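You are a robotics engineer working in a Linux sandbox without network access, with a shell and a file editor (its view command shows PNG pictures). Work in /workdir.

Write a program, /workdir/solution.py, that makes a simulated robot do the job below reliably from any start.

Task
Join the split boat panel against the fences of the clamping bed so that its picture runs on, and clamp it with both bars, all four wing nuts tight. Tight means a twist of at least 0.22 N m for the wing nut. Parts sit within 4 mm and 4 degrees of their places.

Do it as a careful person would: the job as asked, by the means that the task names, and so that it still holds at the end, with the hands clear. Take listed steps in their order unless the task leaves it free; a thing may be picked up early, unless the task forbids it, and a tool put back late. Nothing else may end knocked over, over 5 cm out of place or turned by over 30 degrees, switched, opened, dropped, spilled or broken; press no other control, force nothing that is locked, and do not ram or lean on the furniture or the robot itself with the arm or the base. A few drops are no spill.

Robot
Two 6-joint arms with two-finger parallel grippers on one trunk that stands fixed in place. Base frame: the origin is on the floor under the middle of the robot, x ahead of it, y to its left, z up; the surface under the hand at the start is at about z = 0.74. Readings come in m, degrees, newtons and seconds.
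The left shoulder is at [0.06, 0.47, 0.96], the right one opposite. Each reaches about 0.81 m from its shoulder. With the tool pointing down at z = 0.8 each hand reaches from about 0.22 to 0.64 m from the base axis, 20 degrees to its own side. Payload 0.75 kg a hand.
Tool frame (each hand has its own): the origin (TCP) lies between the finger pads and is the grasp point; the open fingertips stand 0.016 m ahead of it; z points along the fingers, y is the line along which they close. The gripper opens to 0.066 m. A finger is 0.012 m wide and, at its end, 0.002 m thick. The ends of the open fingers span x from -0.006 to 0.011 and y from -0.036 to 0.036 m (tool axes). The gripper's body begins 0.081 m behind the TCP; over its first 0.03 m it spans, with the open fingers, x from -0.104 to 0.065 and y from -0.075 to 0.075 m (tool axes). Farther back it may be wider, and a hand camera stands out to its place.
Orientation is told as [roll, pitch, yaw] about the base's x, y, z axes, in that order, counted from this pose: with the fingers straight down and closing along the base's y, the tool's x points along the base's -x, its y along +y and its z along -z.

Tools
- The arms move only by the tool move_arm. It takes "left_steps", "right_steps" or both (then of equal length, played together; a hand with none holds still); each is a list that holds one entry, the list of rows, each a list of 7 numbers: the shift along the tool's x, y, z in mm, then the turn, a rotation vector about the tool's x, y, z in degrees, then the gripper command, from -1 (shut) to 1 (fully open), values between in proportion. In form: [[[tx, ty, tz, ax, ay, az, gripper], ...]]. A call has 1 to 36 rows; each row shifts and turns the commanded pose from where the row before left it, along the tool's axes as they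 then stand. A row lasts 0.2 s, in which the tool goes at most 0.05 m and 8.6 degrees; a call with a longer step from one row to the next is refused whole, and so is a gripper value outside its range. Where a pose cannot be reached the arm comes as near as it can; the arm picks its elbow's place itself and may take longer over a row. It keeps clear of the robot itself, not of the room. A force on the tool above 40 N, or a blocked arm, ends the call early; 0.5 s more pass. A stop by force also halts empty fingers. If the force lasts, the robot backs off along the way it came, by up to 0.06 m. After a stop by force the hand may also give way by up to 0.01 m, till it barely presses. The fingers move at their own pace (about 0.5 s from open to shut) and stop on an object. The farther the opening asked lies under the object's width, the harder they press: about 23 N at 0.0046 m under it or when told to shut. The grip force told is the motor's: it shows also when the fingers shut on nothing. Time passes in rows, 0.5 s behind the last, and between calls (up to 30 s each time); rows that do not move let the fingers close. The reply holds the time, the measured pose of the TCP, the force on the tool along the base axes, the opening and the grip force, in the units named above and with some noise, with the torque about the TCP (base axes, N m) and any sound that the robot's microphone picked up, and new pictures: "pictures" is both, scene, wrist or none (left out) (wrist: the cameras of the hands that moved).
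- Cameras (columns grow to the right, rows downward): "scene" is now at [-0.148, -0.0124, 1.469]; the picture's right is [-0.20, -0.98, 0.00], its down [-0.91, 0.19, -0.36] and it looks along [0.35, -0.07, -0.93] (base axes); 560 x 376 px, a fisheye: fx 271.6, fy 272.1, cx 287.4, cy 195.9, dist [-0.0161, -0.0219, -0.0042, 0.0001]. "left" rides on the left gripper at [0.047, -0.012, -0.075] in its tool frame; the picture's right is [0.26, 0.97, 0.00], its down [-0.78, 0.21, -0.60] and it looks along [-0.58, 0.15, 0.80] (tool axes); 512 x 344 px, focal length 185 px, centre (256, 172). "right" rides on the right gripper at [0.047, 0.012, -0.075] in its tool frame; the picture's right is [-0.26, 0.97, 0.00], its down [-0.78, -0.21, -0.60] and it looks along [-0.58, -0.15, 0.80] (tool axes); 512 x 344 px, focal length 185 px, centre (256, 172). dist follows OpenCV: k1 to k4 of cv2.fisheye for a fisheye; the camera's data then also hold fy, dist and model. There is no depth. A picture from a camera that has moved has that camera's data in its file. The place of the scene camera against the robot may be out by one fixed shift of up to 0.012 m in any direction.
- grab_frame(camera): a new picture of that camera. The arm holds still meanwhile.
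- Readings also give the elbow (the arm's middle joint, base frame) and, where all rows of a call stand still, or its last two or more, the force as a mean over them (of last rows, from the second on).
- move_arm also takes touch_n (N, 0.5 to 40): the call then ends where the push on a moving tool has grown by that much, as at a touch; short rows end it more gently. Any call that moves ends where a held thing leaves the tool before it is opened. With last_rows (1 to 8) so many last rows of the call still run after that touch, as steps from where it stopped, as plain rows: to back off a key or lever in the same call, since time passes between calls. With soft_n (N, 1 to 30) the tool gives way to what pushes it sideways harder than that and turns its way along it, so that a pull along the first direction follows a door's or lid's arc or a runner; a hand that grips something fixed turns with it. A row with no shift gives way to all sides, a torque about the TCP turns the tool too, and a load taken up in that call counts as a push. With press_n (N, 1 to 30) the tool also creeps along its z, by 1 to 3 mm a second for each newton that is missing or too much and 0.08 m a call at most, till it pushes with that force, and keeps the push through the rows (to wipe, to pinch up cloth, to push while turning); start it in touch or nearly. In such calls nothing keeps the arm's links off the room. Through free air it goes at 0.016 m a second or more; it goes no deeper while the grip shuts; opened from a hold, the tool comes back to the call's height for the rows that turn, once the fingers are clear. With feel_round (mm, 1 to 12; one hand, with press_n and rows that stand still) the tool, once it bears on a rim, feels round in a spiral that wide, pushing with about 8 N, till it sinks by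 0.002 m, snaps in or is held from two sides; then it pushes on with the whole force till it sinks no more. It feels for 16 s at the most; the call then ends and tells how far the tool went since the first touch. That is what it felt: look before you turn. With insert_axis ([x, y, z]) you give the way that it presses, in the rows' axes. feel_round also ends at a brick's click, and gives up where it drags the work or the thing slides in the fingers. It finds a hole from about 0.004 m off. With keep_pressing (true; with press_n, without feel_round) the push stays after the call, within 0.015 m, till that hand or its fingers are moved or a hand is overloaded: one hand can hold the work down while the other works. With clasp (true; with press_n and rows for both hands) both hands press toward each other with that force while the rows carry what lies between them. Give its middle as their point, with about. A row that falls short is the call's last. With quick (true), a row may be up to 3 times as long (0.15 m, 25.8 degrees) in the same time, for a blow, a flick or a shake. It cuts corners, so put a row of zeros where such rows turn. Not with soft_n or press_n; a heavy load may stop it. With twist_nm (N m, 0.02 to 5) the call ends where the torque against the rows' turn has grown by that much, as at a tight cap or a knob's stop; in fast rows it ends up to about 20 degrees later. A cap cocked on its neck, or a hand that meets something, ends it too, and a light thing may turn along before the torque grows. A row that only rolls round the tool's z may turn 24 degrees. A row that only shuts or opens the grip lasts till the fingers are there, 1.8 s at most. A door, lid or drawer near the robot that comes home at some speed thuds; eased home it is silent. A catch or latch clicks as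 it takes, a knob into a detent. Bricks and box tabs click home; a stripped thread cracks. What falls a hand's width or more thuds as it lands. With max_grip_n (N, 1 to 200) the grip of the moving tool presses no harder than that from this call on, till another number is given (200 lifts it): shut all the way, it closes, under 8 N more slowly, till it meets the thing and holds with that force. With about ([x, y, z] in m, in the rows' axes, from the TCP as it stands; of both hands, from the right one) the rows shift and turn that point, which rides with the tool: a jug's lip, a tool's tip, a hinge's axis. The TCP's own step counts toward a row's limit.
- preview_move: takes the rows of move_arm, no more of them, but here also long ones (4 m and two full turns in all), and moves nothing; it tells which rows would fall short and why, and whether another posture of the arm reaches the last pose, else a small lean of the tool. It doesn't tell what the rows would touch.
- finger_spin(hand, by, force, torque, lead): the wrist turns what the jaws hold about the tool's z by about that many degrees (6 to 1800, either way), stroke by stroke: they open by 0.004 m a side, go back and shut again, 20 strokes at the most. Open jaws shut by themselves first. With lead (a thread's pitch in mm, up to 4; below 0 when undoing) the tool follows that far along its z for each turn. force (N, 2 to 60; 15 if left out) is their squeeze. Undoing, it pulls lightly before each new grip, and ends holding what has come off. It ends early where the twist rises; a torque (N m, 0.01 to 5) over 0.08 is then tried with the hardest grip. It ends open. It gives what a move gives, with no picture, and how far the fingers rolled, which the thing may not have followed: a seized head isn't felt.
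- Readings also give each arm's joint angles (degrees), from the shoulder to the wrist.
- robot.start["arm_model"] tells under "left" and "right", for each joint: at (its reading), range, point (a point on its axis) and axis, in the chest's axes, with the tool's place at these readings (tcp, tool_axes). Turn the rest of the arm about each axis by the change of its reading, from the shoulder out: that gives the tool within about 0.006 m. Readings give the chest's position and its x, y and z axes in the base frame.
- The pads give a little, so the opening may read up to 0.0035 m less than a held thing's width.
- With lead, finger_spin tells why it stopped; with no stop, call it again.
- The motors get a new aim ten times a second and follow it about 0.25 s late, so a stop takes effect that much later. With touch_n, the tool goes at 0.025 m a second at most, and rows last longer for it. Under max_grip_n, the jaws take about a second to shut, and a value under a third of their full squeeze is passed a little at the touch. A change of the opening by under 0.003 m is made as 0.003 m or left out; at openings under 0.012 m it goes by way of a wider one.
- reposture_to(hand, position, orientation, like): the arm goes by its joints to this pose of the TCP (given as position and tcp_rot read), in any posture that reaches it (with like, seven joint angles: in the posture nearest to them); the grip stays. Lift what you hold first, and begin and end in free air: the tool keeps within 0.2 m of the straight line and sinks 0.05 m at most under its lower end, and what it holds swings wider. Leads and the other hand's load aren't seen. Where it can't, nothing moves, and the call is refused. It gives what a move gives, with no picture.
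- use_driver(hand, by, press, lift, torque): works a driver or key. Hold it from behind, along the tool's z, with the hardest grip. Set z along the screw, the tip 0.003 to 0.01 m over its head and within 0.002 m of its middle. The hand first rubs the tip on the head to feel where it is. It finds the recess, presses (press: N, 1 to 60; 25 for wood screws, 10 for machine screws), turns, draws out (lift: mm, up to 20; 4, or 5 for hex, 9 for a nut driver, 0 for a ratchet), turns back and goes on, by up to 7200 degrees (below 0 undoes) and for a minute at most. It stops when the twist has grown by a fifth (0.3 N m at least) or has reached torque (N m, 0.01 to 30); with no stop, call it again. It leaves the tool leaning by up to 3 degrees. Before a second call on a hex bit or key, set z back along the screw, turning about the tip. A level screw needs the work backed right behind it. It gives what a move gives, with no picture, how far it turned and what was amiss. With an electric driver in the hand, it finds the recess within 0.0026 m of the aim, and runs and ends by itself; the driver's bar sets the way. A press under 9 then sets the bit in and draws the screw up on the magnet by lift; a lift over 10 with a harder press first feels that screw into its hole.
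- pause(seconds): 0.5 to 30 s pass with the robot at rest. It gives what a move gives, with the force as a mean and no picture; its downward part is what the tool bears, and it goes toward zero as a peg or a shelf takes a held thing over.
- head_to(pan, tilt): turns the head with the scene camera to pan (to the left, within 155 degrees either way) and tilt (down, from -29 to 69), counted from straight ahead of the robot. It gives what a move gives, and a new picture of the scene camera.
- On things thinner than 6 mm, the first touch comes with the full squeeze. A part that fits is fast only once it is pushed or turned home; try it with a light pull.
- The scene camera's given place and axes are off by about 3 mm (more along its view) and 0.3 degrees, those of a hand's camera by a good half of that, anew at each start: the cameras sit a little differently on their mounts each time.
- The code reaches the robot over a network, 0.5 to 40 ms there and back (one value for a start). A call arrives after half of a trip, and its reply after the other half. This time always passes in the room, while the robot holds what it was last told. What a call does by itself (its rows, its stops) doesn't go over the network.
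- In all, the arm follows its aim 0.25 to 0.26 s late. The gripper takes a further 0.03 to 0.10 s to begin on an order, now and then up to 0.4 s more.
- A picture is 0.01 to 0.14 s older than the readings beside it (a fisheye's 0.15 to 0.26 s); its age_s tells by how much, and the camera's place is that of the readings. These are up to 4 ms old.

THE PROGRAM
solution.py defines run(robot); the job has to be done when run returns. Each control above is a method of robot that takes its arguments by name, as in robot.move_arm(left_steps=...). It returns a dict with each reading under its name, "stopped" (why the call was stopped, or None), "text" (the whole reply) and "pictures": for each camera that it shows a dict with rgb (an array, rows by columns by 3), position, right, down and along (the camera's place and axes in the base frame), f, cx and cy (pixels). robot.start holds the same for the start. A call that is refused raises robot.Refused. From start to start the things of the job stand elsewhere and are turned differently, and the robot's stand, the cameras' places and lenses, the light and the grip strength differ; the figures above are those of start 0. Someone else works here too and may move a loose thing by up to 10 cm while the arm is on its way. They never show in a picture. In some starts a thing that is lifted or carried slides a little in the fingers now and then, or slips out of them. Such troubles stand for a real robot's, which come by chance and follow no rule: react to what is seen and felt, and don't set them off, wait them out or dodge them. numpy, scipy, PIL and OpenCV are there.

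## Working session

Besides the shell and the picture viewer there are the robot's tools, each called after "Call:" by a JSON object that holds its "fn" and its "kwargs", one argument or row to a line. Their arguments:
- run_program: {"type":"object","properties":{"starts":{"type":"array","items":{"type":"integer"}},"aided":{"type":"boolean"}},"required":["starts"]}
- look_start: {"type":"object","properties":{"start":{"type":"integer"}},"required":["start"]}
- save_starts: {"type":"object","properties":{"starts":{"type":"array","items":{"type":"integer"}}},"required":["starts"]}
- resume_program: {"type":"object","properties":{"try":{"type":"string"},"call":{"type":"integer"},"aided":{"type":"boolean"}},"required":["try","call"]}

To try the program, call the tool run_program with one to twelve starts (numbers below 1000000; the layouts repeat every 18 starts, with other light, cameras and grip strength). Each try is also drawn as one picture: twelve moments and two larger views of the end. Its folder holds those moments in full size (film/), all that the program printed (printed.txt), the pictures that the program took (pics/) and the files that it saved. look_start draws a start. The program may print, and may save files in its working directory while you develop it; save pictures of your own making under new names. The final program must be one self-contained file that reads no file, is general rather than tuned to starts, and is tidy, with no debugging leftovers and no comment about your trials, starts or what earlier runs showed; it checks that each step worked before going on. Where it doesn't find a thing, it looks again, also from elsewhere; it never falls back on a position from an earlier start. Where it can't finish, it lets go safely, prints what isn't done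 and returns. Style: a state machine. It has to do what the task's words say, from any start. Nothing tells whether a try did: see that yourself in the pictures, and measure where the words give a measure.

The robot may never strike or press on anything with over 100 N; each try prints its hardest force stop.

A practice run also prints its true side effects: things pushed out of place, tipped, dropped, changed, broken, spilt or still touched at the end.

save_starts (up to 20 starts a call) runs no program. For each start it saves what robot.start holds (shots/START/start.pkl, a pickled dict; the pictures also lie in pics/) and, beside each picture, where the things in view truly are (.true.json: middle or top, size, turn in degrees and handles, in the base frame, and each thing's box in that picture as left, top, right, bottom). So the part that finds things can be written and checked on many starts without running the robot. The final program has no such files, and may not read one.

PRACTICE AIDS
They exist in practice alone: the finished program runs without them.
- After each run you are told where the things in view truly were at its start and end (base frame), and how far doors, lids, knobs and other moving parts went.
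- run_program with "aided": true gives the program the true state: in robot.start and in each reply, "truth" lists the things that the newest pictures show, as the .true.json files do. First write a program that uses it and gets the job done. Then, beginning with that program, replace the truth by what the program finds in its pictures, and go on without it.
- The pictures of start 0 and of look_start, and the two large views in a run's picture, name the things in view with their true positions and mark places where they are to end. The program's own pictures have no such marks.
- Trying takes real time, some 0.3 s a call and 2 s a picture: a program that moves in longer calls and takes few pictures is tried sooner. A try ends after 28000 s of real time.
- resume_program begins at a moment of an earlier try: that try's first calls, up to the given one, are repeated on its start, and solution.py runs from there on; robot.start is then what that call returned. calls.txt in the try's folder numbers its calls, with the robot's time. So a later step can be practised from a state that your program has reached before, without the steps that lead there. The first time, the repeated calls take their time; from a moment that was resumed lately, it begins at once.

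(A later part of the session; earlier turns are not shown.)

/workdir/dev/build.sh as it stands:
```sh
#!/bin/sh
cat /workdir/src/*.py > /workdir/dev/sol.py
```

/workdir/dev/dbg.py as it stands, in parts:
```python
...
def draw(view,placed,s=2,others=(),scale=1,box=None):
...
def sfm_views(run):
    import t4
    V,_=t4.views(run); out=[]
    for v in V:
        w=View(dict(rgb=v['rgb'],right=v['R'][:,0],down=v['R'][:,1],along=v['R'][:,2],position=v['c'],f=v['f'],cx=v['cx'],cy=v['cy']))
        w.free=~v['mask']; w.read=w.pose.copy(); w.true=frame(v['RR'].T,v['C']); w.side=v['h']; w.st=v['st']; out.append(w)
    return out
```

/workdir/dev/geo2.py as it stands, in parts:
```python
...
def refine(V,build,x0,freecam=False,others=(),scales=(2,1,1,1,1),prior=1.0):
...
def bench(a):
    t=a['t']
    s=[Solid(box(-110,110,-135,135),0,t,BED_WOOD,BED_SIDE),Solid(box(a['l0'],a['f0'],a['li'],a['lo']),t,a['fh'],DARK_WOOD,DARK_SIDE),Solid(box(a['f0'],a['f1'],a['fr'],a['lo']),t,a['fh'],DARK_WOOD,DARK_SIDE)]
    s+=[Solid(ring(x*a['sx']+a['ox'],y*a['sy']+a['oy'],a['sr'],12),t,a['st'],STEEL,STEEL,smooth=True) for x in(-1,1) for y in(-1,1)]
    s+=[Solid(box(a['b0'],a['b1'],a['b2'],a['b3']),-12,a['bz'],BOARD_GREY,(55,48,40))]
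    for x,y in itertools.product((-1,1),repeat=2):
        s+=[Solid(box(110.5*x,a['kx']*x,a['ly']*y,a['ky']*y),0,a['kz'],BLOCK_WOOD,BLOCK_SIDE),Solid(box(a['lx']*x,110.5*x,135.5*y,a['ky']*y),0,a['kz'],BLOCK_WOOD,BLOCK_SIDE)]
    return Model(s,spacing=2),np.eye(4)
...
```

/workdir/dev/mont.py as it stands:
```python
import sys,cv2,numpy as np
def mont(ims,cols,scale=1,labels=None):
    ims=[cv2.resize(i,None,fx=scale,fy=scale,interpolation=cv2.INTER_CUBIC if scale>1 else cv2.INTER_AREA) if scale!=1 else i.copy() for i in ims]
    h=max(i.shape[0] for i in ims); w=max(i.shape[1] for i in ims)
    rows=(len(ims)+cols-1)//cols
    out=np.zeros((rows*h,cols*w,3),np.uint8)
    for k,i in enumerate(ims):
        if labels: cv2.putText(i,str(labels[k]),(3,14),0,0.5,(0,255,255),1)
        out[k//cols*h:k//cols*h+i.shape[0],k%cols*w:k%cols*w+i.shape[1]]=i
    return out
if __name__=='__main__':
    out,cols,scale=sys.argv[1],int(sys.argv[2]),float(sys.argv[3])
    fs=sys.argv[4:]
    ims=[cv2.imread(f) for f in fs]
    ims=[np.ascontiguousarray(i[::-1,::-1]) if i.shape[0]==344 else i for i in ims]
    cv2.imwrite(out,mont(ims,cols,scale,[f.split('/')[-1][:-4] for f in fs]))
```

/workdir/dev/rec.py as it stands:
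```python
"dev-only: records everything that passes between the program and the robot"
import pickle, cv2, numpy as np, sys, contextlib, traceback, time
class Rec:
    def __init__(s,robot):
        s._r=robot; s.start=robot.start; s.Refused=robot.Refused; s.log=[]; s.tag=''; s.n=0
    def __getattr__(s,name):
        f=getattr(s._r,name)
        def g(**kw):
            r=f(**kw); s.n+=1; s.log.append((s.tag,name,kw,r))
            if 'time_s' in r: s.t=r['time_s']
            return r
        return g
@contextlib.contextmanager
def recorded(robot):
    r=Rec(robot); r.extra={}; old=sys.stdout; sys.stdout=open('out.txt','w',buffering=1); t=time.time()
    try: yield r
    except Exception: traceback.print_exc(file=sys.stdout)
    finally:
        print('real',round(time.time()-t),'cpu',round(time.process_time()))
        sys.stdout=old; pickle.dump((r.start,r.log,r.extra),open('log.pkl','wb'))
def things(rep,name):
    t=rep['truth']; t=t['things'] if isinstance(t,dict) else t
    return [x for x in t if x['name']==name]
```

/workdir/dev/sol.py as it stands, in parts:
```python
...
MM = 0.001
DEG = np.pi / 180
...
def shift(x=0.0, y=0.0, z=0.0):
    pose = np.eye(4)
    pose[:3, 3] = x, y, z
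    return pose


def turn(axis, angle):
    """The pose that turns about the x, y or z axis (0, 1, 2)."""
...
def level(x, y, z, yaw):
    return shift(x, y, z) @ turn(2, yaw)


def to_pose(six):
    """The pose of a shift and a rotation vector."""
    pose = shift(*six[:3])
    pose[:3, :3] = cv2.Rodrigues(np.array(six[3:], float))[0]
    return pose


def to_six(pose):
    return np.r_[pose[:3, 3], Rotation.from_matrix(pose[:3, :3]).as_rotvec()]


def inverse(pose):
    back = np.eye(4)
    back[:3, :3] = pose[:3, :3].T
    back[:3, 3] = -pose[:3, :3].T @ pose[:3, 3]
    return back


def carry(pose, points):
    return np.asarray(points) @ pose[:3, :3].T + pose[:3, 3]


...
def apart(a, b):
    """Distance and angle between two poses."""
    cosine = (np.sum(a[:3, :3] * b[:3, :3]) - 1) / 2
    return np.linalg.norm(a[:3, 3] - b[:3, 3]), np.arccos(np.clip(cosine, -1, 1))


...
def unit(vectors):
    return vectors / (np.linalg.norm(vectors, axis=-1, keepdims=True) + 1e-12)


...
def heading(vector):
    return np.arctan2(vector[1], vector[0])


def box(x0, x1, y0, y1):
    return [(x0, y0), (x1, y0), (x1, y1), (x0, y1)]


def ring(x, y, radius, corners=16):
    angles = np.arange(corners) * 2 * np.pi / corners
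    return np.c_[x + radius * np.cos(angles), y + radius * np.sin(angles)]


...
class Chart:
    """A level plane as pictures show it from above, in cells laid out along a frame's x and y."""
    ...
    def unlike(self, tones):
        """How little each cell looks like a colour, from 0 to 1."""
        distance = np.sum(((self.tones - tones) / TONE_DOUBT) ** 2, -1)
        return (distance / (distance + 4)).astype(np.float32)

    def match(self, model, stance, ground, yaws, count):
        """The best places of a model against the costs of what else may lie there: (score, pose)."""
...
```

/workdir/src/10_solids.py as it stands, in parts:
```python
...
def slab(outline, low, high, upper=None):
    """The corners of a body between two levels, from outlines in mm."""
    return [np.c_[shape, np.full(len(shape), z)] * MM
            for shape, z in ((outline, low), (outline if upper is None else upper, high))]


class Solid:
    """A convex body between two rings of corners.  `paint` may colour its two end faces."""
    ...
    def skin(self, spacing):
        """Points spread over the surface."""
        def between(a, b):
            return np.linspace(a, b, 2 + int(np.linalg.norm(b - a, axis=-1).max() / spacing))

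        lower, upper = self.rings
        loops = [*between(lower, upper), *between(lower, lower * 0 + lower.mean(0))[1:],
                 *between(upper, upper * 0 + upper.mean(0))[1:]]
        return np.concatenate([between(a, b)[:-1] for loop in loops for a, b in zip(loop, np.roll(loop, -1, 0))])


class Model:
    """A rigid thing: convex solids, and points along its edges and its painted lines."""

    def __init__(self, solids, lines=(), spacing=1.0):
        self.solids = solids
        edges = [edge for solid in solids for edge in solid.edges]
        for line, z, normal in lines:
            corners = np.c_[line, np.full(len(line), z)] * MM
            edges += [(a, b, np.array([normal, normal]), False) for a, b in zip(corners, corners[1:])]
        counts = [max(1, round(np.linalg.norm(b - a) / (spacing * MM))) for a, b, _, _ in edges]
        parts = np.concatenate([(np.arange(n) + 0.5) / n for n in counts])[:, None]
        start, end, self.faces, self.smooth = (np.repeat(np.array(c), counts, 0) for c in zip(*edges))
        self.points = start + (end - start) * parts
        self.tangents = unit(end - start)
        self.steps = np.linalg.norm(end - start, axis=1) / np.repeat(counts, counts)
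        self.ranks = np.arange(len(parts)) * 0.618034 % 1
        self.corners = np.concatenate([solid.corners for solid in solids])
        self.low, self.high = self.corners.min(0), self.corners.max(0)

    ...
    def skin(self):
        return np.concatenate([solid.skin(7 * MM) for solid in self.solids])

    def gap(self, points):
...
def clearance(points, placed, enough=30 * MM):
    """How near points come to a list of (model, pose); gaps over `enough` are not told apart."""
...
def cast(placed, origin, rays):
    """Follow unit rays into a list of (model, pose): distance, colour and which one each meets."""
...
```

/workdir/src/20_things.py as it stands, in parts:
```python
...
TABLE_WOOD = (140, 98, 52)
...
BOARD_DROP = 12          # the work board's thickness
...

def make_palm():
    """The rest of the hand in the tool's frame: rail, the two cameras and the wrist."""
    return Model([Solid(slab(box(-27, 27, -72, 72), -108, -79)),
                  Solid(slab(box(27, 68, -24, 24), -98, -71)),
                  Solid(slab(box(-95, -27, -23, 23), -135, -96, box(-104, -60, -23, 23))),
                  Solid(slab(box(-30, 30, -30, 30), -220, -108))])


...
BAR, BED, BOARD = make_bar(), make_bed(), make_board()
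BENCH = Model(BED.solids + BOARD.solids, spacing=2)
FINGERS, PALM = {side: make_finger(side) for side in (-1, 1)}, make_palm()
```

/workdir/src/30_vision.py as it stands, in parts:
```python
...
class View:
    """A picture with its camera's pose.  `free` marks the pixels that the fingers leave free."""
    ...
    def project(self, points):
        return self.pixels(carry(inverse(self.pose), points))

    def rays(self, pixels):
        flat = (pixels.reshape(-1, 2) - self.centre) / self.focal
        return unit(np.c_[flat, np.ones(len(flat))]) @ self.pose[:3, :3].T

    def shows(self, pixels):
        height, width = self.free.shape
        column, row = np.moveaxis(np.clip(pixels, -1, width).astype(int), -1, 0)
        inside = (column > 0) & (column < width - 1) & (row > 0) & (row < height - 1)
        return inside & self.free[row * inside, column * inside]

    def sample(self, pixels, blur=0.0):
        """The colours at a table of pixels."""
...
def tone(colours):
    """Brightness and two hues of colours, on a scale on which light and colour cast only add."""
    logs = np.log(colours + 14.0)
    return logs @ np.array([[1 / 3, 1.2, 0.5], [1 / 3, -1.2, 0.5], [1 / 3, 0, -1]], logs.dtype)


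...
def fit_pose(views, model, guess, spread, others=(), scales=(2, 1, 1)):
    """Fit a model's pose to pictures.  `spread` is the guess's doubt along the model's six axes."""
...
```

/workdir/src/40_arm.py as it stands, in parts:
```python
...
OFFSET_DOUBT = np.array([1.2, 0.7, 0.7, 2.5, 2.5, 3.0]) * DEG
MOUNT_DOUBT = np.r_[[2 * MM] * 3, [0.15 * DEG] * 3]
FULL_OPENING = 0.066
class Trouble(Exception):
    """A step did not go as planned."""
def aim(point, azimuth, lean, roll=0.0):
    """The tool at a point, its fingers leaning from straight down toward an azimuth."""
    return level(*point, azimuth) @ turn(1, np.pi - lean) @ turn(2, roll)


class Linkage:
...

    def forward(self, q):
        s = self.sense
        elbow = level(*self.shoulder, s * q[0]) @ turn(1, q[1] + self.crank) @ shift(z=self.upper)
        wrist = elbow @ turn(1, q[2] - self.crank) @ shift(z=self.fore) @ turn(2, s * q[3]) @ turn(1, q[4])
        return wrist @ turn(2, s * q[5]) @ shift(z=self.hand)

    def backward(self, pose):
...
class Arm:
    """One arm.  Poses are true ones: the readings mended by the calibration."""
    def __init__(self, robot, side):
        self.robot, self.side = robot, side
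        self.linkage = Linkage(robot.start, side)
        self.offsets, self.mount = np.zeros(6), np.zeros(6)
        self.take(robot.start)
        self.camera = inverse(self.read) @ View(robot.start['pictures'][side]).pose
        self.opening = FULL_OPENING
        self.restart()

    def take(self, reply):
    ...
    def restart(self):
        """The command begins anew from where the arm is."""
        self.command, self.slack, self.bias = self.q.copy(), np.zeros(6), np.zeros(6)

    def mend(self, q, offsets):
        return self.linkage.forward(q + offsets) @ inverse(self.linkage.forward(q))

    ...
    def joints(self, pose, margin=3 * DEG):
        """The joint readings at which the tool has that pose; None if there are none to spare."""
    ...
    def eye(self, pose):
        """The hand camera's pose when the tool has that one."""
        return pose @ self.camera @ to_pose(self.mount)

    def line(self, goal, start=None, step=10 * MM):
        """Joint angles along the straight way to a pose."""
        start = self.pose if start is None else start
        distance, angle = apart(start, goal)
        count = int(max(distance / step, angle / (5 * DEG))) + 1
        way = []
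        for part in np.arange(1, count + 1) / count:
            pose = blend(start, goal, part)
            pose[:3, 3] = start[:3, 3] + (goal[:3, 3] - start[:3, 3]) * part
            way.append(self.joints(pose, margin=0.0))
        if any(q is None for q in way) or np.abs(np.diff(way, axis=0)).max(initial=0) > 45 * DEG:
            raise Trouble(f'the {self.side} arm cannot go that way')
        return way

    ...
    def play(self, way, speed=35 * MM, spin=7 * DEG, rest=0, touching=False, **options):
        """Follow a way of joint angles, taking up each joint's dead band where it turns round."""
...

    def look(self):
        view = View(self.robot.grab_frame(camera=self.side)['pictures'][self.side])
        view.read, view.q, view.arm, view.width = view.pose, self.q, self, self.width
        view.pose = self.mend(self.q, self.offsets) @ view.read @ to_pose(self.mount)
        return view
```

View /workdir/v/a.png

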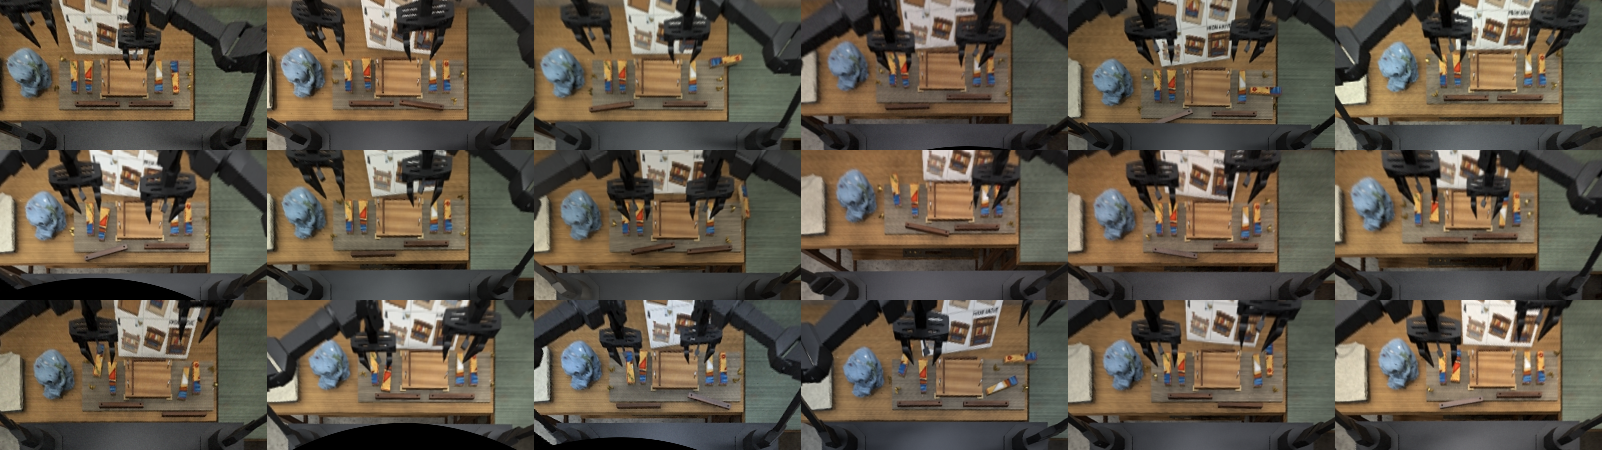

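```bash
cd /workdir; python3 - <<'E'
p='/workdir/src/10_solids.py'; s=open(p).read()
s=s.replace("def __init__(self, solids, lines=(), spacing=1.0):\n        self.solids = solids\n","def __init__(self, solids, lines=(), spacing=1.0, mesh=6.0):\n        self.solids, self.mesh = solids, mesh\n")
s=s.replace("""        return np.concatenate([solid.skin(7 * MM) for solid in self.solids])
""","""        return np.concatenate([solid.skin(self.mesh * MM) for solid in self.solids])
""")
s=s.replace("""        loops = [*between(lower, upper), *between(lower, lower * 0 + lower.mean(0))[1:],
                 *between(upper, upper * 0 + upper.mean(0))[1:]]
        return np.concatenate([between(a, b)[:-1] for loop in loops for a, b in zip(loop, np.roll(loop, -1, 0))])
""","""        loops = [*between(lower, upper), *between(lower, lower.mean(0))[1:], *between(upper, upper.mean(0))[1:]]
        points = np.concatenate([between(a, b) for loop in loops for a, b in zip(loop, np.roll(loop, -1, 0))])
        points = np.r_[self.corners, points]
        return points[np.unique(np.round(points / (0.7 * spacing)), axis=0, return_index=True)[1]]
""")
open(p,'w').write(s)
p='/workdir/src/20_things.py'; s=open(p).read()
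s=s.replace("""                  Solid(slab(box(-30, 30, -30, 30), -220, -108))])
""","""                  Solid(slab(box(-30, 30, -30, 30), -220, -108))], spacing=50, mesh=12)


def make_surrounds():
    \"\"\"The table, and room left for what stands on it behind the board and to its left.\"\"\"
    return Model([Solid(slab(box(-900, 900, -900, 900), -99, -BOARD_DROP)),
                  Solid(slab(box(135, 420, -290, 330), -BOARD_DROP, 260, box(215, 420, -290, 330))),
                  Solid(slab(box(-120, 130, 447, 680), -BOARD_DROP, 130, box(-50, 80, 490, 620)))], spacing=500)
""")
s=s.replace("make_palm()\n","make_palm()\nFOREARM = Model([Solid(slab(box(-35, 35, -35, 35), 0, 300))], spacing=50, mesh=25)\nSURROUNDS = make_surrounds()\n") if False else s
s=s.replace("for side in (-1, 1)}, make_palm()\n","for side in (-1, 1)}, make_palm()\nFOREARM = Model([Solid(slab(box(-35, 35, -35, 35), 0, 300))], spacing=50, mesh=25)\nSURROUNDS = make_surrounds()\n")
open(p,'w').write(s)
p='/workdir/src/40_arm.py'; s=open(p).read()
s=s.replace('''    def forward(self, q):
        s = self.sense
        elbow = level(*self.shoulder, s * q[0]) @ turn(1, q[1] + self.crank) @ shift(z=self.upper)
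        wrist = elbow @ turn(1, q[2] - self.crank) @ shift(z=self.fore) @ turn(2, s * q[3]) @ turn(1, q[4])
        return wrist @ turn(2, s * q[5]) @ shift(z=self.hand)
''','''    def elbow(self, q):
        upper = level(*self.shoulder, self.sense * q[0]) @ turn(1, q[1] + self.crank)
        return upper @ shift(z=self.upper) @ turn(1, q[2] - self.crank)

    def forward(self, q):
        wrist = self.elbow(q) @ shift(z=self.fore) @ turn(2, self.sense * q[3]) @ turn(1, q[4])
        return wrist @ turn(2, self.sense * q[5]) @ shift(z=self.hand)
''')
s=s.replace('''        self.opening = FULL_OPENING
        self.restart()
''','''        self.opening, self.load = FULL_OPENING, None
        self.restart()
''')
s=s.replace('''    def line(self, goal''','''    def parts(self, q, opening=None):
        """The arm's far end as a list of (model, pose)."""
        tool, half = self.tool(q), (self.width if opening is None else opening) / 2
        return [*((model, tool @ shift(y=side * half)) for side, model in FINGERS.items()),
                (PALM, tool), (FOREARM, self.linkage.elbow(q + self.offsets))]

    def room(self, q, obstacles, opening=None, load=None):
        """The clearance of the arm and of a load, (model, pose in the tool), at those joint angles."""
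        parts = self.parts(q, opening) + ([(load[0], self.tool(q) @ load[1])] if load else [])
        return clearance(np.concatenate([carry(pose, model.skin) for model, pose in parts]), obstacles)

    def line(self, goal''')
a=s.index("    def look(self):")
s=s[:a]+'''    def look(self):
        view = View(self.robot.grab_frame(camera=self.side)['pictures'][self.side])
        view.read, view.q = view.pose, self.q
        view.pose = self.camera_pose(view, self.offsets, self.mount)
        covered = np.zeros(view.free.shape, np.uint8)
        for model, pose in self.parts(self.q)[:2]:
            for solid in model.solids:
                outline = np.clip(view.project(carry(pose, solid.corners)), -9999, 9999).astype(np.int32)
                cv2.fillConvexPoly(covered, cv2.convexHull(outline), 1)
        view.free = cv2.dilate(covered, np.ones((7, 7), np.uint8)) == 0
        return view

    def camera_pose(self, view, offsets, mount):
        return self.mend(view.q, offsets) @ view.read @ to_pose(mount)


'''
open(p,'w').write(s)
E
cat > src/50_cell.py <<'E'
# ----------------------------------------------------------------------------- moving and seeing

TABLE_HEIGHT = 0.74


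@dataclass(eq=False)
class Thing:
    """A loose part.  `pose` is None while its place is not known; `grip` is its pose in the hand."""
    name: str
    model: Model
    pose: np.ndarray = None
    grip: np.ndarray = None


class Cell:
    """The two arms and what is known of the bench: moves that keep clear, looks and calibration."""

    def __init__(self, robot):
        self.robot = robot
        self.arms = [Arm(robot, 'left'), Arm(robot, 'right')]
        self.bench, self.things = None, []

    def other(self, arm):
        return self.arms[arm is self.arms[0]]

    def nearest_arm(self, point):
        return min(self.arms, key=lambda arm: np.linalg.norm(arm.linkage.shoulder - point))

    def placed(self, *but):
        """The bench and the things whose places are known, as (model, pose)."""
        for arm in self.arms:
            if arm.load:
                arm.load.pose = arm.pose @ arm.load.grip
        return [(BENCH, self.bench)] + [(thing.model, thing.pose) for thing in self.things
                                        if thing.pose is not None and thing not in but]

    def obstacles(self, arm, *but):
        other = self.other(arm)
        return self.placed(arm.load, *but) + [(SURROUNDS, self.bench)] + other.parts(other.q)

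    def route(self, arm, goal):
        """A clear way to joint angles, as a list of joint angles; None if none is found."""
        obstacles, load = self.obstacles(arm), arm.load and (arm.load.model, arm.load.grip)
        ends = [(arm.tool(q), arm.room(q, obstacles, load=load)) for q in (arm.q, goal)]

        def clear(a, b):
            for q in np.linspace(a, b, 2 + int(np.abs((b - a) * (3, 3, 2, 1, 1, 0.6)).max() / (5 * DEG))):
                needed = min(room - 2 * MM + 0.3 * apart(arm.tool(q), end)[0] for end, room in ends)
                if arm.room(q, obstacles, load=load) < min(needed, 25 * MM):
                    return False
            return True

        def raised(q, angle):
            return np.minimum(q + np.array([0, -1, 0.3, 0, 0.4, 0]) * angle * DEG, arm.linkage.high - 2 * DEG)

        for first, second in ((0, 0), (8, 8), (16, 16), (25, 25), (0, 16), (16, 0), (40, 40)):
            way = [arm.q, raised(arm.q, first), raised(goal, second), goal]
            if all(clear(a, b) for a, b in zip(way, way[1:])):
                return way[1:]
        return None

    def travel(self, arm, goal, rest=1):
        way = self.route(arm, goal)
        if way is None:
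            raise Trouble(f'no clear way for the {arm.side} arm')
        if arm.play(way, rest=rest)['stopped'] or apart(arm.pose, arm.tool(goal))[0] > 30 * MM:
            raise Trouble(f'the {arm.side} arm was held up on its way')

    def park(self, arm):
        x, y, z = arm.linkage.shoulder
        goal = arm.joints(aim((x + 0.3, y, z + 0.08), 0, 0))
        if np.abs(goal - arm.q).max() > 5 * DEG:
            self.travel(arm, goal)

    def viewpoints(self, arm, point, distances, leans=(0, 15, 30, 45, 60), row=70):
        """Joint angles from which the hand camera sees a point over the fingertips."""
        ray = unit(arm.camera[:3, :3] @ (0, (row - 172) / 185, 1))
        outward = heading(point - arm.linkage.shoulder)
        found = []
        for distance, lean, roll in itertools.product(distances, leans, range(-180, 180, 30)):
            for azimuth in (0, -50, 50) if lean else (0,):
                pose = aim(point, outward + azimuth * DEG, lean * DEG, (roll + azimuth) * DEG)
                found.append(arm.joints(pose @ shift(*(-ray * distance - arm.camera[:3, 3])), 6 * DEG))
        return [q for q in found if q is not None]

    def look_from(self, arm, viewpoints, room=20 * MM):
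        """Take a picture from the first of these places that can be reached."""
        obstacles, load = self.obstacles(arm), arm.load and (arm.load.model, arm.load.grip)
        for q in viewpoints:
            if arm.room(q, obstacles, load=load) > room and self.route(arm, q):
                self.travel(arm, q, rest=2)
                return self.look(arm)
        raise Trouble(f'the {arm.side} camera has no place to look from')

    def look(self, arm):
        """A picture, with its light and colour cast judged from the bench."""
        view = arm.look()
        pixels = np.stack(np.meshgrid(np.arange(4, 512, 8.0), np.arange(4, 344, 8.0)), -1)
        _, colours, which = cast(self.placed(), view.pose[:3, 3], view.rays(pixels))
        bare = (which == 0) & view.shows(pixels).ravel()
        if bare.sum() > 60:
            arm.tint = np.median(tone(view.sample(pixels, 2.0)).reshape(-1, 3)[bare] - tone(colours[bare]), 0)
        view.tint = arm.tint
        return view

    def find_bench(self):
        """The bench's rough place, from the scene camera."""
        for pan, tilt in ((0, 45), (25, 55), (-25, 35)):
            view = View(self.robot.head_to(pan=pan, tilt=tilt)['pictures']['scene'])
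            chart = Chart([view], shift(0.5, 0, TABLE_HEIGHT + 22 * MM), (0.45, 0.8), 6 * MM)
            table = chart.unlike(tone(np.array(TABLE_WOOD, float)))
            score, pose = chart.match(BENCH, np.eye(4), table, np.arange(-30, 31, 3) * DEG, 1)[0]
            if score > 0.33:
                self.bench = shift(z=-10 * MM) @ pose
                return
        raise Trouble('the clamping bed is not to be seen')

    def calibrate(self, count=8):
        """Find the bench's place and the errors of the arms' readings from pictures of the bench."""
        sightings = []
        for arm in self.arms:
            self.park(self.other(arm))
            obstacles = self.obstacles(arm) + [(UNSEEN, self.bench)]
            free = np.array([q for q in self.viewpoints(arm, self.bench[:3, 3], (0.27, 0.36))
                             if arm.room(q, obstacles) > 28 * MM])
            chosen = [min(free, key=lambda q: arm.eye(arm.tool(q))[2, 2])]
            while len(chosen) < count:
                spread = np.linalg.norm((free[:, None] - chosen) * (4, 3, 2, 1.5, 1.5, 0.6), axis=2).min(1)
                chosen.append(free[spread.argmax()])
            for q in chosen[:1] + sorted(chosen[1:], key=lambda q: q[5]):
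                view = self.look_from(arm, [q])
                fit = fit_pose([view], BENCH, self.bench, [0.03] * 3 + [0.08] * 3, scales=(7, 5, 3, 2, 1, 1))
                print(arm.side, q / DEG, round(fit.share, 2), round(fit.count), to_six(inverse(self.bench) @ fit.pose) * 1e3)
                if fit.share > 0.35:
                    sightings.append((arm, view, inverse(view.pose) @ fit.pose, fit.information))
                    self.adjust(sightings)
        misfits = self.adjust(sightings)
        print('misfits', misfits)
        return sightings

    def adjust(self, sightings):
        """The least-squares calibration.  Returns each sighting's misfit, in its own doubt."""
        floor = np.diag(np.r_[[0.3 * MM] * 3, [0.06 * DEG] * 3] ** 2)
        weights = [np.linalg.inv(np.linalg.cholesky(np.linalg.inv(information + np.eye(6)) + floor))
                   for *_, information in sightings]
        doubt = np.r_[OFFSET_DOUBT, MOUNT_DOUBT, OFFSET_DOUBT, MOUNT_DOUBT, 0.03, 0.03, 0.005, 0.1]
        prior = np.r_[np.zeros(24), self.bench[:2, 3], TABLE_HEIGHT + BOARD_DROP * MM, heading(self.bench[:, 0])]

        def misfits(values):
            values = prior + values * doubt
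            errors = []
            for (arm, view, seen, _), weight in zip(sightings, weights):
                offsets, mount = values[:24].reshape(2, 2, 6)[self.arms.index(arm)]
                expected = inverse(arm.camera_pose(view, offsets, mount)) @ level(*values[24:])
                errors.append(weight @ to_six(inverse(seen) @ expected))
            return np.array(errors)

        def robust(values):
            errors = misfits(values)
            return np.r_[(errors / (1 + np.mean(errors ** 2, 1, keepdims=True) / 4) ** 0.25).ravel(), values]

        known = np.r_[np.ravel([(arm.offsets, arm.mount) for arm in self.arms]), prior[24:]]
        best = least_squares(robust, (known - prior) / doubt, method='lm', ftol=1e-4).x
        values = prior + best * doubt
        for arm, (offsets, mount) in zip(self.arms, values[:24].reshape(2, 2, 6)):
            arm.offsets, arm.mount = offsets, mount
        self.bench = level(*values[24:])
        return np.sqrt(np.mean(misfits(best) ** 2, 1))


E
python3 - <<'E'
p='/workdir/src/20_things.py'; s=open(p).read()
s=s.replace("SURROUNDS = make_surrounds()\n","SURROUNDS = make_surrounds()\nUNSEEN = Model([Solid(slab(box(-260, 220, -520, 520), 0, 75))], spacing=500)     # room for parts not yet found\n")
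open(p,'w').write(s)
p='/workdir/src/40_arm.py'; s=open(p).read()
s=s.replace("self.opening, self.load = FULL_OPENING, None","self.opening, self.load, self.tint = FULL_OPENING, None, np.zeros(3)")
open(p,'w').write(s)
E
sh dev/build.sh
cat > solution.py <<'E'
import sys; sys.path.insert(0,'/workdir/dev')
from dbg import *
from rec import *
def run(robot):
  with recorded(robot) as robot:
    c=Cell(robot); keep=robot.extra; L,R=c.arms
    c.bench=level(.6,0,.752,0)
    for a in c.arms: c.park(a)
    c.find_bench(); print(to_six(c.bench)); s=c.calibrate()
    for a in c.arms: print(a.side,a.offsets/DEG,a.mount/MM)
    print(to_six(c.bench)*1e3,time.process_time())
    keep['cal']=[(a.side,v,seen) for a,v,seen,_ in s]; keep['bench']=c.bench; keep['arms']=[(a.offsets,a.mount) for a in c.arms]
    for a,v,_,_ in s: v.pose=a.camera_pose(v,a.offsets,a.mount)
    keep['survey']=[]
    for a,sy in ((R,-1),(L,1)):
        c.park(c.other(a))
        for x,y in ((-170,180),(-100,360),(80,360),(0,230)):
            p=carry(c.bench,np.array([x,y*sy,0])*MM)
            def cost(q):
                e=a.eye(a.tool(q)); return unit(p-e[:3,3])[2]*3+np.abs(q-a.q).max()*.15
            keep['survey'].append(c.look_from(a,sorted(c.viewpoints(a,p,(.3,)),key=cost)))
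    for v in keep['survey']+[v for _,v,_ in keep['cal']]: v.blurred={}
    print(robot.t,time.process_time())
E
cd dev; python3 -c "
from dbg import *
print([len(m.skin) for m in (FINGERS[1],PALM,FOREARM,BAR)])"
```

```text
[704, 862, 174, 954]
```

Call:
{"fn": "run_program", "kwargs": {
  "starts": [2]
}}

```text
start 2: the program ran to its end; ended at 104 s after 54 calls; force stops 0; side effects: none; picture: runs/008_start2/film.png
truly, at the start (base frame, m): sun piece middle [0.573, -0.347, 0.762], turned -172.0 degrees; red sail piece middle [0.478, 0.266, 0.762], turned -90.0 degrees; white sail piece middle [0.478, -0.15, 0.762], turned -90.0 degrees; sprig piece middle [0.478, 0.352, 0.762], turned -90.0 degrees; clamping bar middle [0.301, 0.331, 0.762], turned 98.0 degrees; clamping bar middle [0.318, -0.105, 0.762], turned -90.0 degrees; wing nut middle [0.473, -0.318, 0.761], turned 123.0 degrees; wing nut middle [0.397, 0.462, 0.752], turned 1.0 degrees; wing nut middle [0.413, -0.31, 0.764], turned -90.0 degrees; clamping bed middle [0.473, 0.055, 0.786], turned -90.0 degrees; clamp work board middle [0.443, 0.055, 0.749], turned -90.0 degrees; blue work t-shirt middle [0.482, 0.603, 0.784], its own corners (two of the hem, then the upper outer ends) [[0.576, 0.611, 0.744], [0.471, 0.584, 0.742], [0.562, 0.731, 0.752], [0.551, 0.543, 0.741]], the middle of its top edge [0.372, 0.634, 0.744], 12% lying open; clamp leaflet middle [0.737, 0.006, 0.873], turned -90.0 degrees
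truly, at the end (base frame, m): sun piece middle [0.573, -0.347, 0.762], turned -172.0 degrees; red sail piece middle [0.478, 0.266, 0.762], turned -90.0 degrees; white sail piece middle [0.478, -0.15, 0.762], turned -90.0 degrees; sprig piece middle [0.478, 0.352, 0.762], turned -90.0 degrees; clamping bar middle [0.301, 0.331, 0.762], turned 98.0 degrees; clamping bar middle [0.318, -0.105, 0.762], turned -90.0 degrees; wing nut middle [0.482, 0.44, 0.761], turned -90.0 degrees; wing nut middle [0.473, -0.318, 0.761], turned 123.0 degrees; wing nut middle [0.397, 0.462, 0.752], turned 1.0 degrees; wing nut middle [0.413, -0.31, 0.764], turned -90.0 degrees; clamping bed middle [0.473, 0.055, 0.786], turned -90.0 degrees; clamp work board middle [0.443, 0.055, 0.749], turned -90.0 degrees; blue work t-shirt middle [0.482, 0.603, 0.784], its own corners (two of the hem, then the upper outer ends) [[0.576, 0.611, 0.744], [0.471, 0.584, 0.742], [0.562, 0.731, 0.752], [0.551, 0.543, 0.741]], the middle of its top edge [0.372, 0.634, 0.744], 12% lying open; clamp leaflet middle [0.737, 0.006, 0.873], turned -90.0 degrees
```

```bash
cd /workdir; cat runs/008_start2/out.txt
```

```text
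[0.47 0.06 0.75 0.   0.   0.  ]
left [25.62 28.54 83.09 32.31 61.18 86.38] 0.59 338 [ 0.28 -3.86 -3.37  4.48  0.21 -7.67]
left [  -0.3    32.62   95.99   62.87   75.64 -166.58] 0.6 452 [  1.61  -3.73   4.66 -36.86  -3.38  -8.43]
left [  45.24   -0.94  109.02   -0.08   41.93 -149.85] 0.64 393 [  2.14  -1.52   5.63   8.61 -17.83  -6.97]
left [  56.04   32.6    50.61  -13.07   89.39 -109.8 ] 0.72 469 [-0.48  0.42 -0.65  4.27 -6.6  -1.79]
left [  90.68   32.79   96.05  -62.85   75.62 -103.16] 0.64 552 [ -0.85  -0.09   0.64 -10.11 -11.48 -11.4 ]
left [ 44.74  51.25  30.64   0.    98.11 149.6 ] 0.72 463 [ 0.17 -0.92 -0.28  4.69 -9.84 -1.07]
left [ 45.    -0.93 109.     0.1   41.94 149.82] 0.73 539 [-0.16 -0.1   0.11  1.02 -4.37 -0.24]
left [ 68.37  21.96  77.1  -29.9   73.82 149.93] 0.74 500 [ 0.05  0.1  -0.57  1.58 -6.72  2.18]
right [ 32.05  42.63  41.98  28.09  84.75 100.35] 0.67 335 [-2.52  5.49  4.36 20.08 -6.16 -2.28]
right [  13.37   43.42   75.07   63.71   74.92 -154.51] 0.63 454 [ 1.84  1.15  3.13 19.66  5.05 -2.58]
right [  52.7    46.88   41.8    -0.26   76.32 -149.  ] 0.63 354 [ 1.61 -0.13  0.53 -0.93 -6.53 -3.74]
right [  90.2    43.55   75.17  -63.73   74.89 -115.23] 0.68 629 [ -0.09  -0.25   0.43  -1.28 -11.2    2.14]
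right [ 51.72   3.56 119.24   0.04  12.2  -60.05] 0.73 425 [-0.24 -0.88 -1.18  4.54 -5.07 -1.38]
right [ 52.76  29.1   79.73  -0.78  41.18 -58.53] 0.67 377 [-0.18  0.74 -0.33  1.02 -4.19 -1.97]
right [ 71.43  42.65  41.96 -28.09  84.76 139.66] 0.65 366 [ 0.59  0.24 -0.62 -3.45 -8.86 -2.56]
right [ 51.81  15.08  87.58  -0.05  47.34 150.1 ] 0.75 415 [-0.25  0.46  0.14 -1.28 -3.37 -0.94]
misfits [0.71 3.01 1.02 0.66 1.85 0.97 0.51 0.78 0.8  1.36 0.47 1.81 1.   0.59 0.84 0.47]
left [ 0.33 -0.36  0.36  0.19 -0.66  0.62] [-1.84  1.8  -1.36 -2.71  2.7   2.17]
right [ 0.34 -0.17  0.39 -1.32  0.02  0.78] [-0.81  1.63  0.04  1.06 -0.38 -0.14]
[471.96  52.86 752.08   0.     0.    -2.18] 7.273562122
103.6 7.931450835
real 144 cpu 8
```

```bash
cd /workdir; cat > dev/g2.py <<'E'
from dbg import *
start,log,keep=pickle.load(open('/workdir/runs/008_start2/log.pkl','rb'))
B=keep['bench']; ims=[]
for k,(side,v,seen) in enumerate(keep['cal']):
    f=fit_pose([v],BENCH,B,[.003]*3+[.02]*3,scales=(2,1,1))
    print(side,to_six(inverse(B)@v.pose@seen)*1e3,to_six(inverse(B)@f.pose)*1e3,np.sqrt(np.diag(np.linalg.inv(f.information)))*1e3)
    if k in (1,4,9,11): ims.append(draw(v,[(BENCH,v.pose@seen)],1.8))
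cv2.imwrite('/workdir/v/a.png',mont(ims,2))
E
cd dev; python3 g2.py
```

```text
left [ 0.04  0.1  -0.06  2.64 -0.17  2.99] [ 0.04  0.09 -0.05  2.39 -0.18  2.9 ] [0.2  0.23 0.38 2.32 4.16 1.53]
left [ -0.77  -3.44   2.73 -32.86   1.81  -2.72] [ -0.52  -2.91   2.16 -25.26   0.23  -1.21] [0.37 0.72 0.6  6.33 2.71 3.66]
left [  0.17   0.46   2.09   8.21 -10.1   -2.39] [ 0.14  0.36  1.66  6.04 -8.36 -2.21] [0.34 0.28 0.96 4.87 6.28 1.81]
left [ 0.02  0.08 -0.33  0.42 -6.37  1.19] [ 0.02  0.08 -0.32  0.35 -5.76  1.21] [0.21 0.19 0.44 2.82 5.58 1.36]
left [-0.08  0.6   0.48 -5.11 -7.48 -6.31] [-0.08  0.58  0.46 -4.45 -7.27 -5.95] [0.33 0.21 0.29 4.15 2.54 2.55]
left [ 0.04 -0.45 -0.26  3.34 -6.91 -0.64] [ 0.05 -0.44 -0.27  3.22 -6.36 -0.56] [0.18 0.25 0.32 2.31 4.73 1.67]
left [-0.16 -0.11  0.17  1.63 -3.68 -0.17] [-0.16 -0.1   0.16  1.57 -3.49 -0.17] [0.18 0.21 0.37 2.05 3.9  1.43]
left [ 0.1   0.06 -0.5   3.78 -4.86  2.18] [ 0.09  0.05 -0.46  3.61 -4.5   2.2 ] [0.19 0.41 0.5  2.81 4.02 2.35]
right [-0.07 -0.17 -0.13 -1.76 -8.59 -0.6 ] [-0.05 -0.17 -0.15 -1.72 -7.47 -0.54] [0.2  0.44 0.5  2.89 5.43 1.74]
right [ 0.11  0.99  0.18  6.14  3.28 -1.39] [ 0.12  0.92  0.2   5.99  3.21 -1.42] [0.19 0.66 0.32 1.81 2.41 2.27]
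right [ 0.18  0.21 -0.15  0.98 -2.42 -1.63] [ 0.18  0.21 -0.15  0.93 -2.22 -1.56] [0.32 0.19 0.36 1.66 3.92 2.11]
right [ 0.06 -0.22  0.18  0.31 -9.31  0.87] [ 0.05 -0.22  0.19  0.27 -9.17  0.85] [0.38 0.21 0.35 3.47 2.29 2.15]
right [ 0.17 -0.42 -0.54  3.7  -4.65 -1.36] [ 0.16 -0.4  -0.53  3.46 -4.52 -1.28] [0.22 0.52 0.37 2.86 2.83 2.16]
right [-0.15  0.58 -0.29  0.2  -4.01 -2.  ] [-0.15  0.54 -0.27  0.26 -3.8  -1.86] [0.19 0.55 0.3  2.78 3.29 2.76]
right [ 0.48  0.11 -0.65 -3.51 -7.84 -2.42] [ 0.46  0.1  -0.59 -2.97 -7.27 -2.16] [0.2  0.38 0.52 5.5  4.33 2.97]
right [-0.24  0.32  0.05 -1.2  -3.04 -0.61] [-0.23  0.31  0.05 -1.13 -2.83 -0.63] [0.21 0.35 0.4  2.41 4.27 1.47]
```

View /workdir/v/a.png

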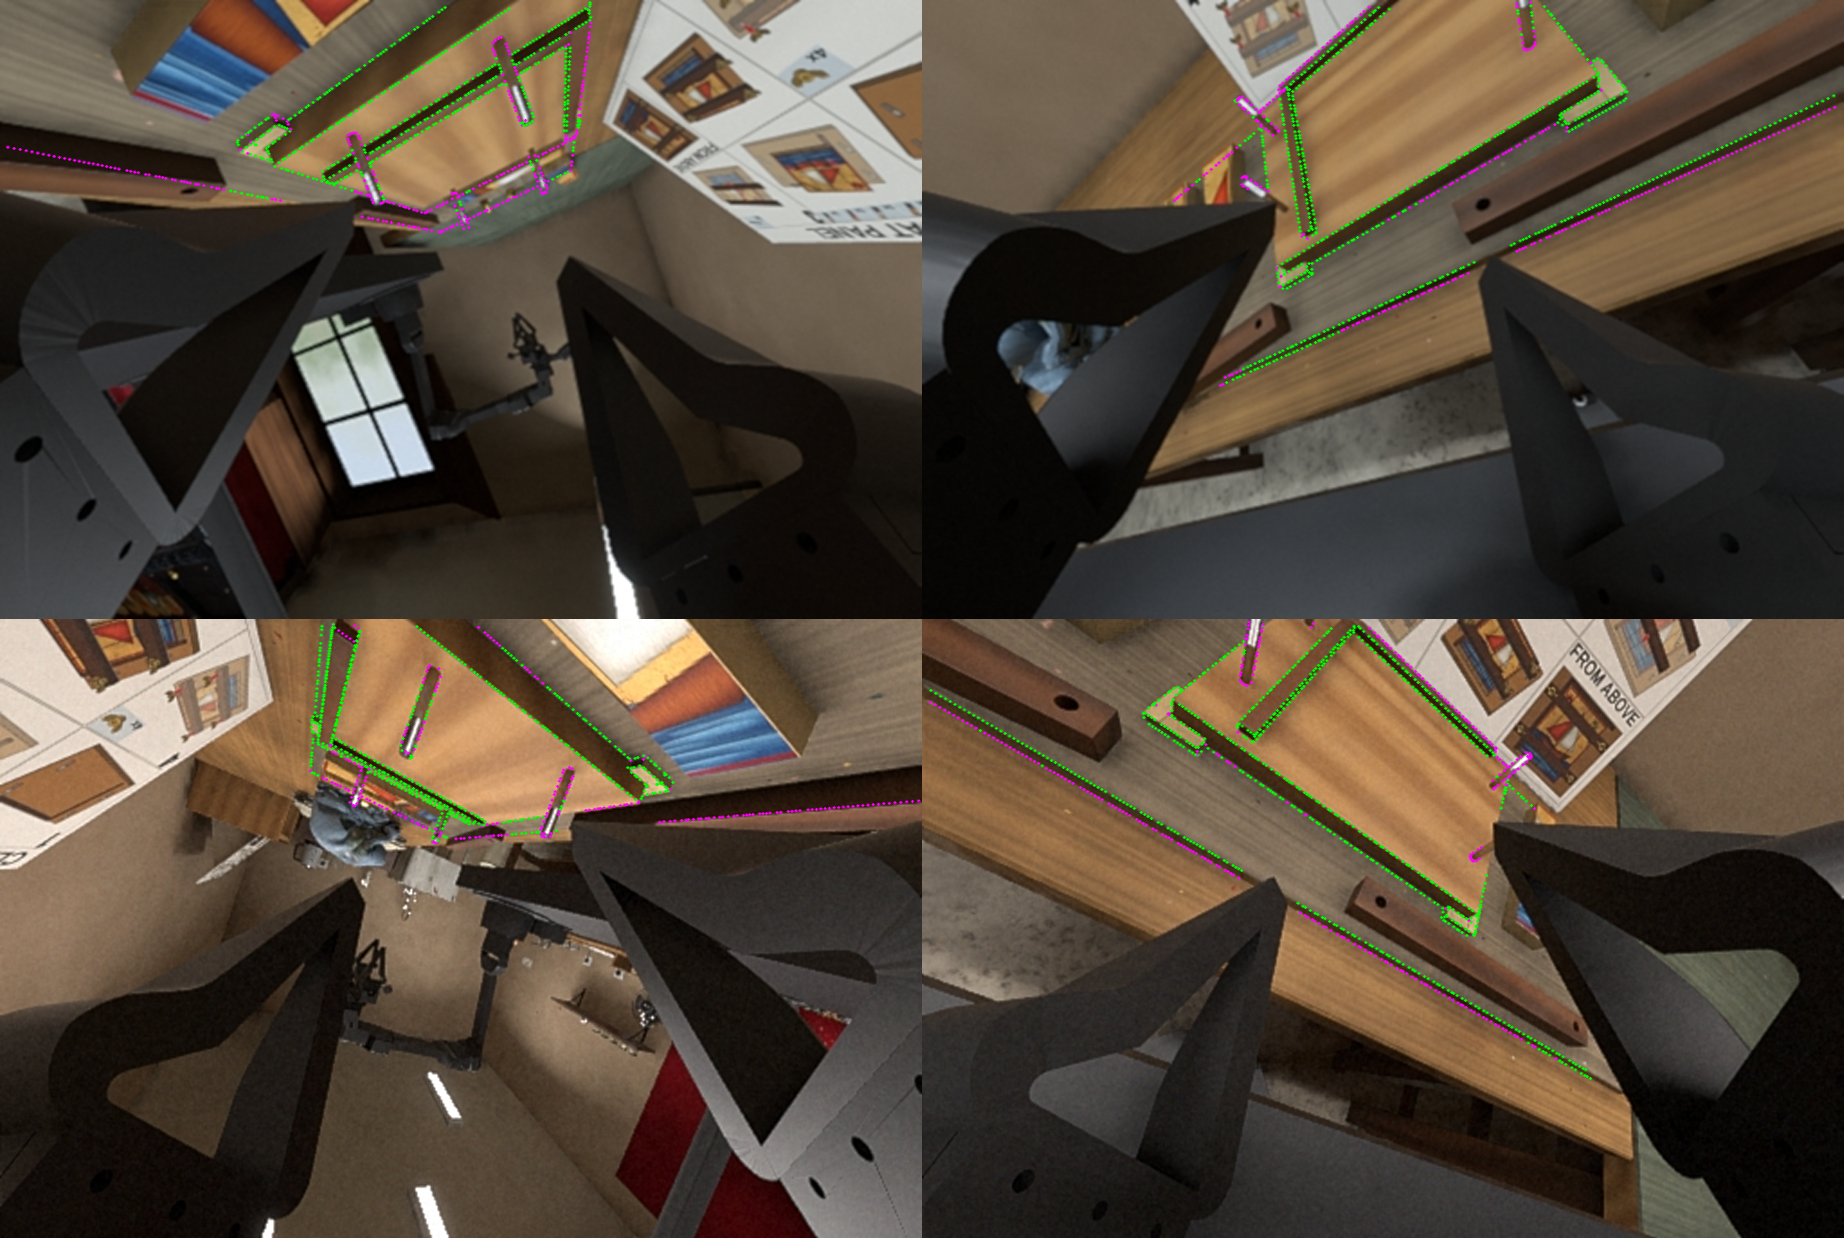

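```bash
cd /workdir; cat > dev/g3.py <<'E'
from geo2 import *
def bench(a):
    t=a['t']; S=lambda o,l,h,*c,**k: Solid(slab(o,l,h),*c,**k)
    s=[S(box(a['x0'],a['x1'],a['y0'],a['y1']),a['bz'],t,BED_WOOD,BED_SIDE),S(box(a['l0'],a['f0'],a['li'],a['lo']),t,a['fh'],DARK_WOOD,DARK_SIDE),S(box(a['f0'],a['f1'],a['fr'],a['lo']),t,a['fh'],DARK_WOOD,DARK_SIDE)]
    s+=[S(ring(x*a['sx']+a['ox'],y*a['sy']+a['oy'],a['sr'],12),t,a['st'],STEEL,STEEL,smooth=True) for x in(-1,1) for y in(-1,1)]
    s+=[S(box(a['b0'],a['b1'],a['b2'],a['b3']),a['bl'],a['bz'],BOARD_GREY,(55,48,40))]
    for x,y in itertools.product((-1,1),repeat=2):
        s+=[S(box(110.5*x,a['kx']*x,a['ly']*y,a['ky']*y),a['bz'],a['kz'],BLOCK_WOOD,BLOCK_SIDE),S(box(a['lx']*x,110.5*x,135.5*y,a['ky']*y),a['bz'],a['kz'],BLOCK_WOOD,BLOCK_SIDE)]
    return Model(s,spacing=2),np.eye(4)
for run,bed in (('004_start0',level(.4737,.0616,.7513,DEG)),('004_start4',level(.4272,-.046,.7535,0.08*DEG))):
    V=sfm_views(run); E=[]
    for v in V: v.pose=v.true
    bed=fit_pose(V,BENCH,bed,[.003]*3+[.01]*3,scales=(2,1,1)).pose; print(to_six(bed)*1e3)
    for v in V:
        v.pose=inverse(bed)@v.true; E.append(to_six(fit_pose([v],BENCH,np.eye(4),[.003]*3+[.02]*3,scales=(2,1,1)).pose)*1e3)
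    print(np.median(E,0),np.std(E,0))
    a=refine(V,bench,dict(x0=-110,x1=110,y0=-135,y1=135,t=20,l0=-100,f0=96.5,f1=108.5,li=85.5,lo=97.5,fh=27,fr=-104,sx=55,sy=115,ox=0,oy=0,sr=3.9,st=69,b0=-180,b1=120,b2=-400,b3=400,bz=0,bl=-12,kx=120.5,ky=145.5,lx=85,ly=110,kz=7),False,scales=(2,1,1,1,1))
E
cd dev; python3 g3.py
```

```text
[473.68  61.69 751.16  -0.05  -1.17  17.25]
[ 0.03  0.05 -0.04  0.12 -0.38 -0.27] [0.24 0.21 0.26 2.08 2.31 1.61]
share 0.62 n 47491 {'x0': -109.92, 'x1': 110.26, 'y0': -134.88, 'y1': 134.81, 't': 20.29, 'l0': -99.93, 'f0': 96.15, 'f1': 108.42, 'li': 85.09, 'lo': 97.01, 'fh': 27.26, 'fr': -103.97, 'sx': 55.13, 'sy': 115.33, 'ox': 0.16, 'oy': 0.21, 'sr': 3.8, 'st': 68.12, 'b0': -179.64, 'b1': 119.48, 'b2': -398.8, 'b3': 399.47, 'bz': 0.49, 'bl': -17.3, 'kx': 121.11, 'ky': 146.37, 'lx': 86.26, 'ly': 111.42, 'kz': 6.69}
[427.11 -45.93 753.85   2.56  -5.85   1.22]
[ 0.05  0.05 -0.23 -0.33 -0.12  0.38] [0.42 0.73 0.39 2.49 2.35 0.98]
share 0.57 n 40112 {'x0': -109.57, 'x1': 109.21, 'y0': -133.99, 'y1': 134.34, 't': 21.06, 'l0': -99.6, 'f0': 95.56, 'f1': 107.62, 'li': 84.69, 'lo': 96.57, 'fh': 28.38, 'fr': -103.5, 'sx': 54.86, 'sy': 114.77, 'ox': 0.08, 'oy': 0.24, 'sr': 3.84, 'st': 68.61, 'b0': -179.28, 'b1': 119.21, 'b2': -399.03, 'b3': 398.56, 'bz': 0.87, 'bl': -12.0, 'kx': 120.57, 'ky': 145.74, 'lx': 85.96, 'ly': 111.28, 'kz': 7.6}
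```

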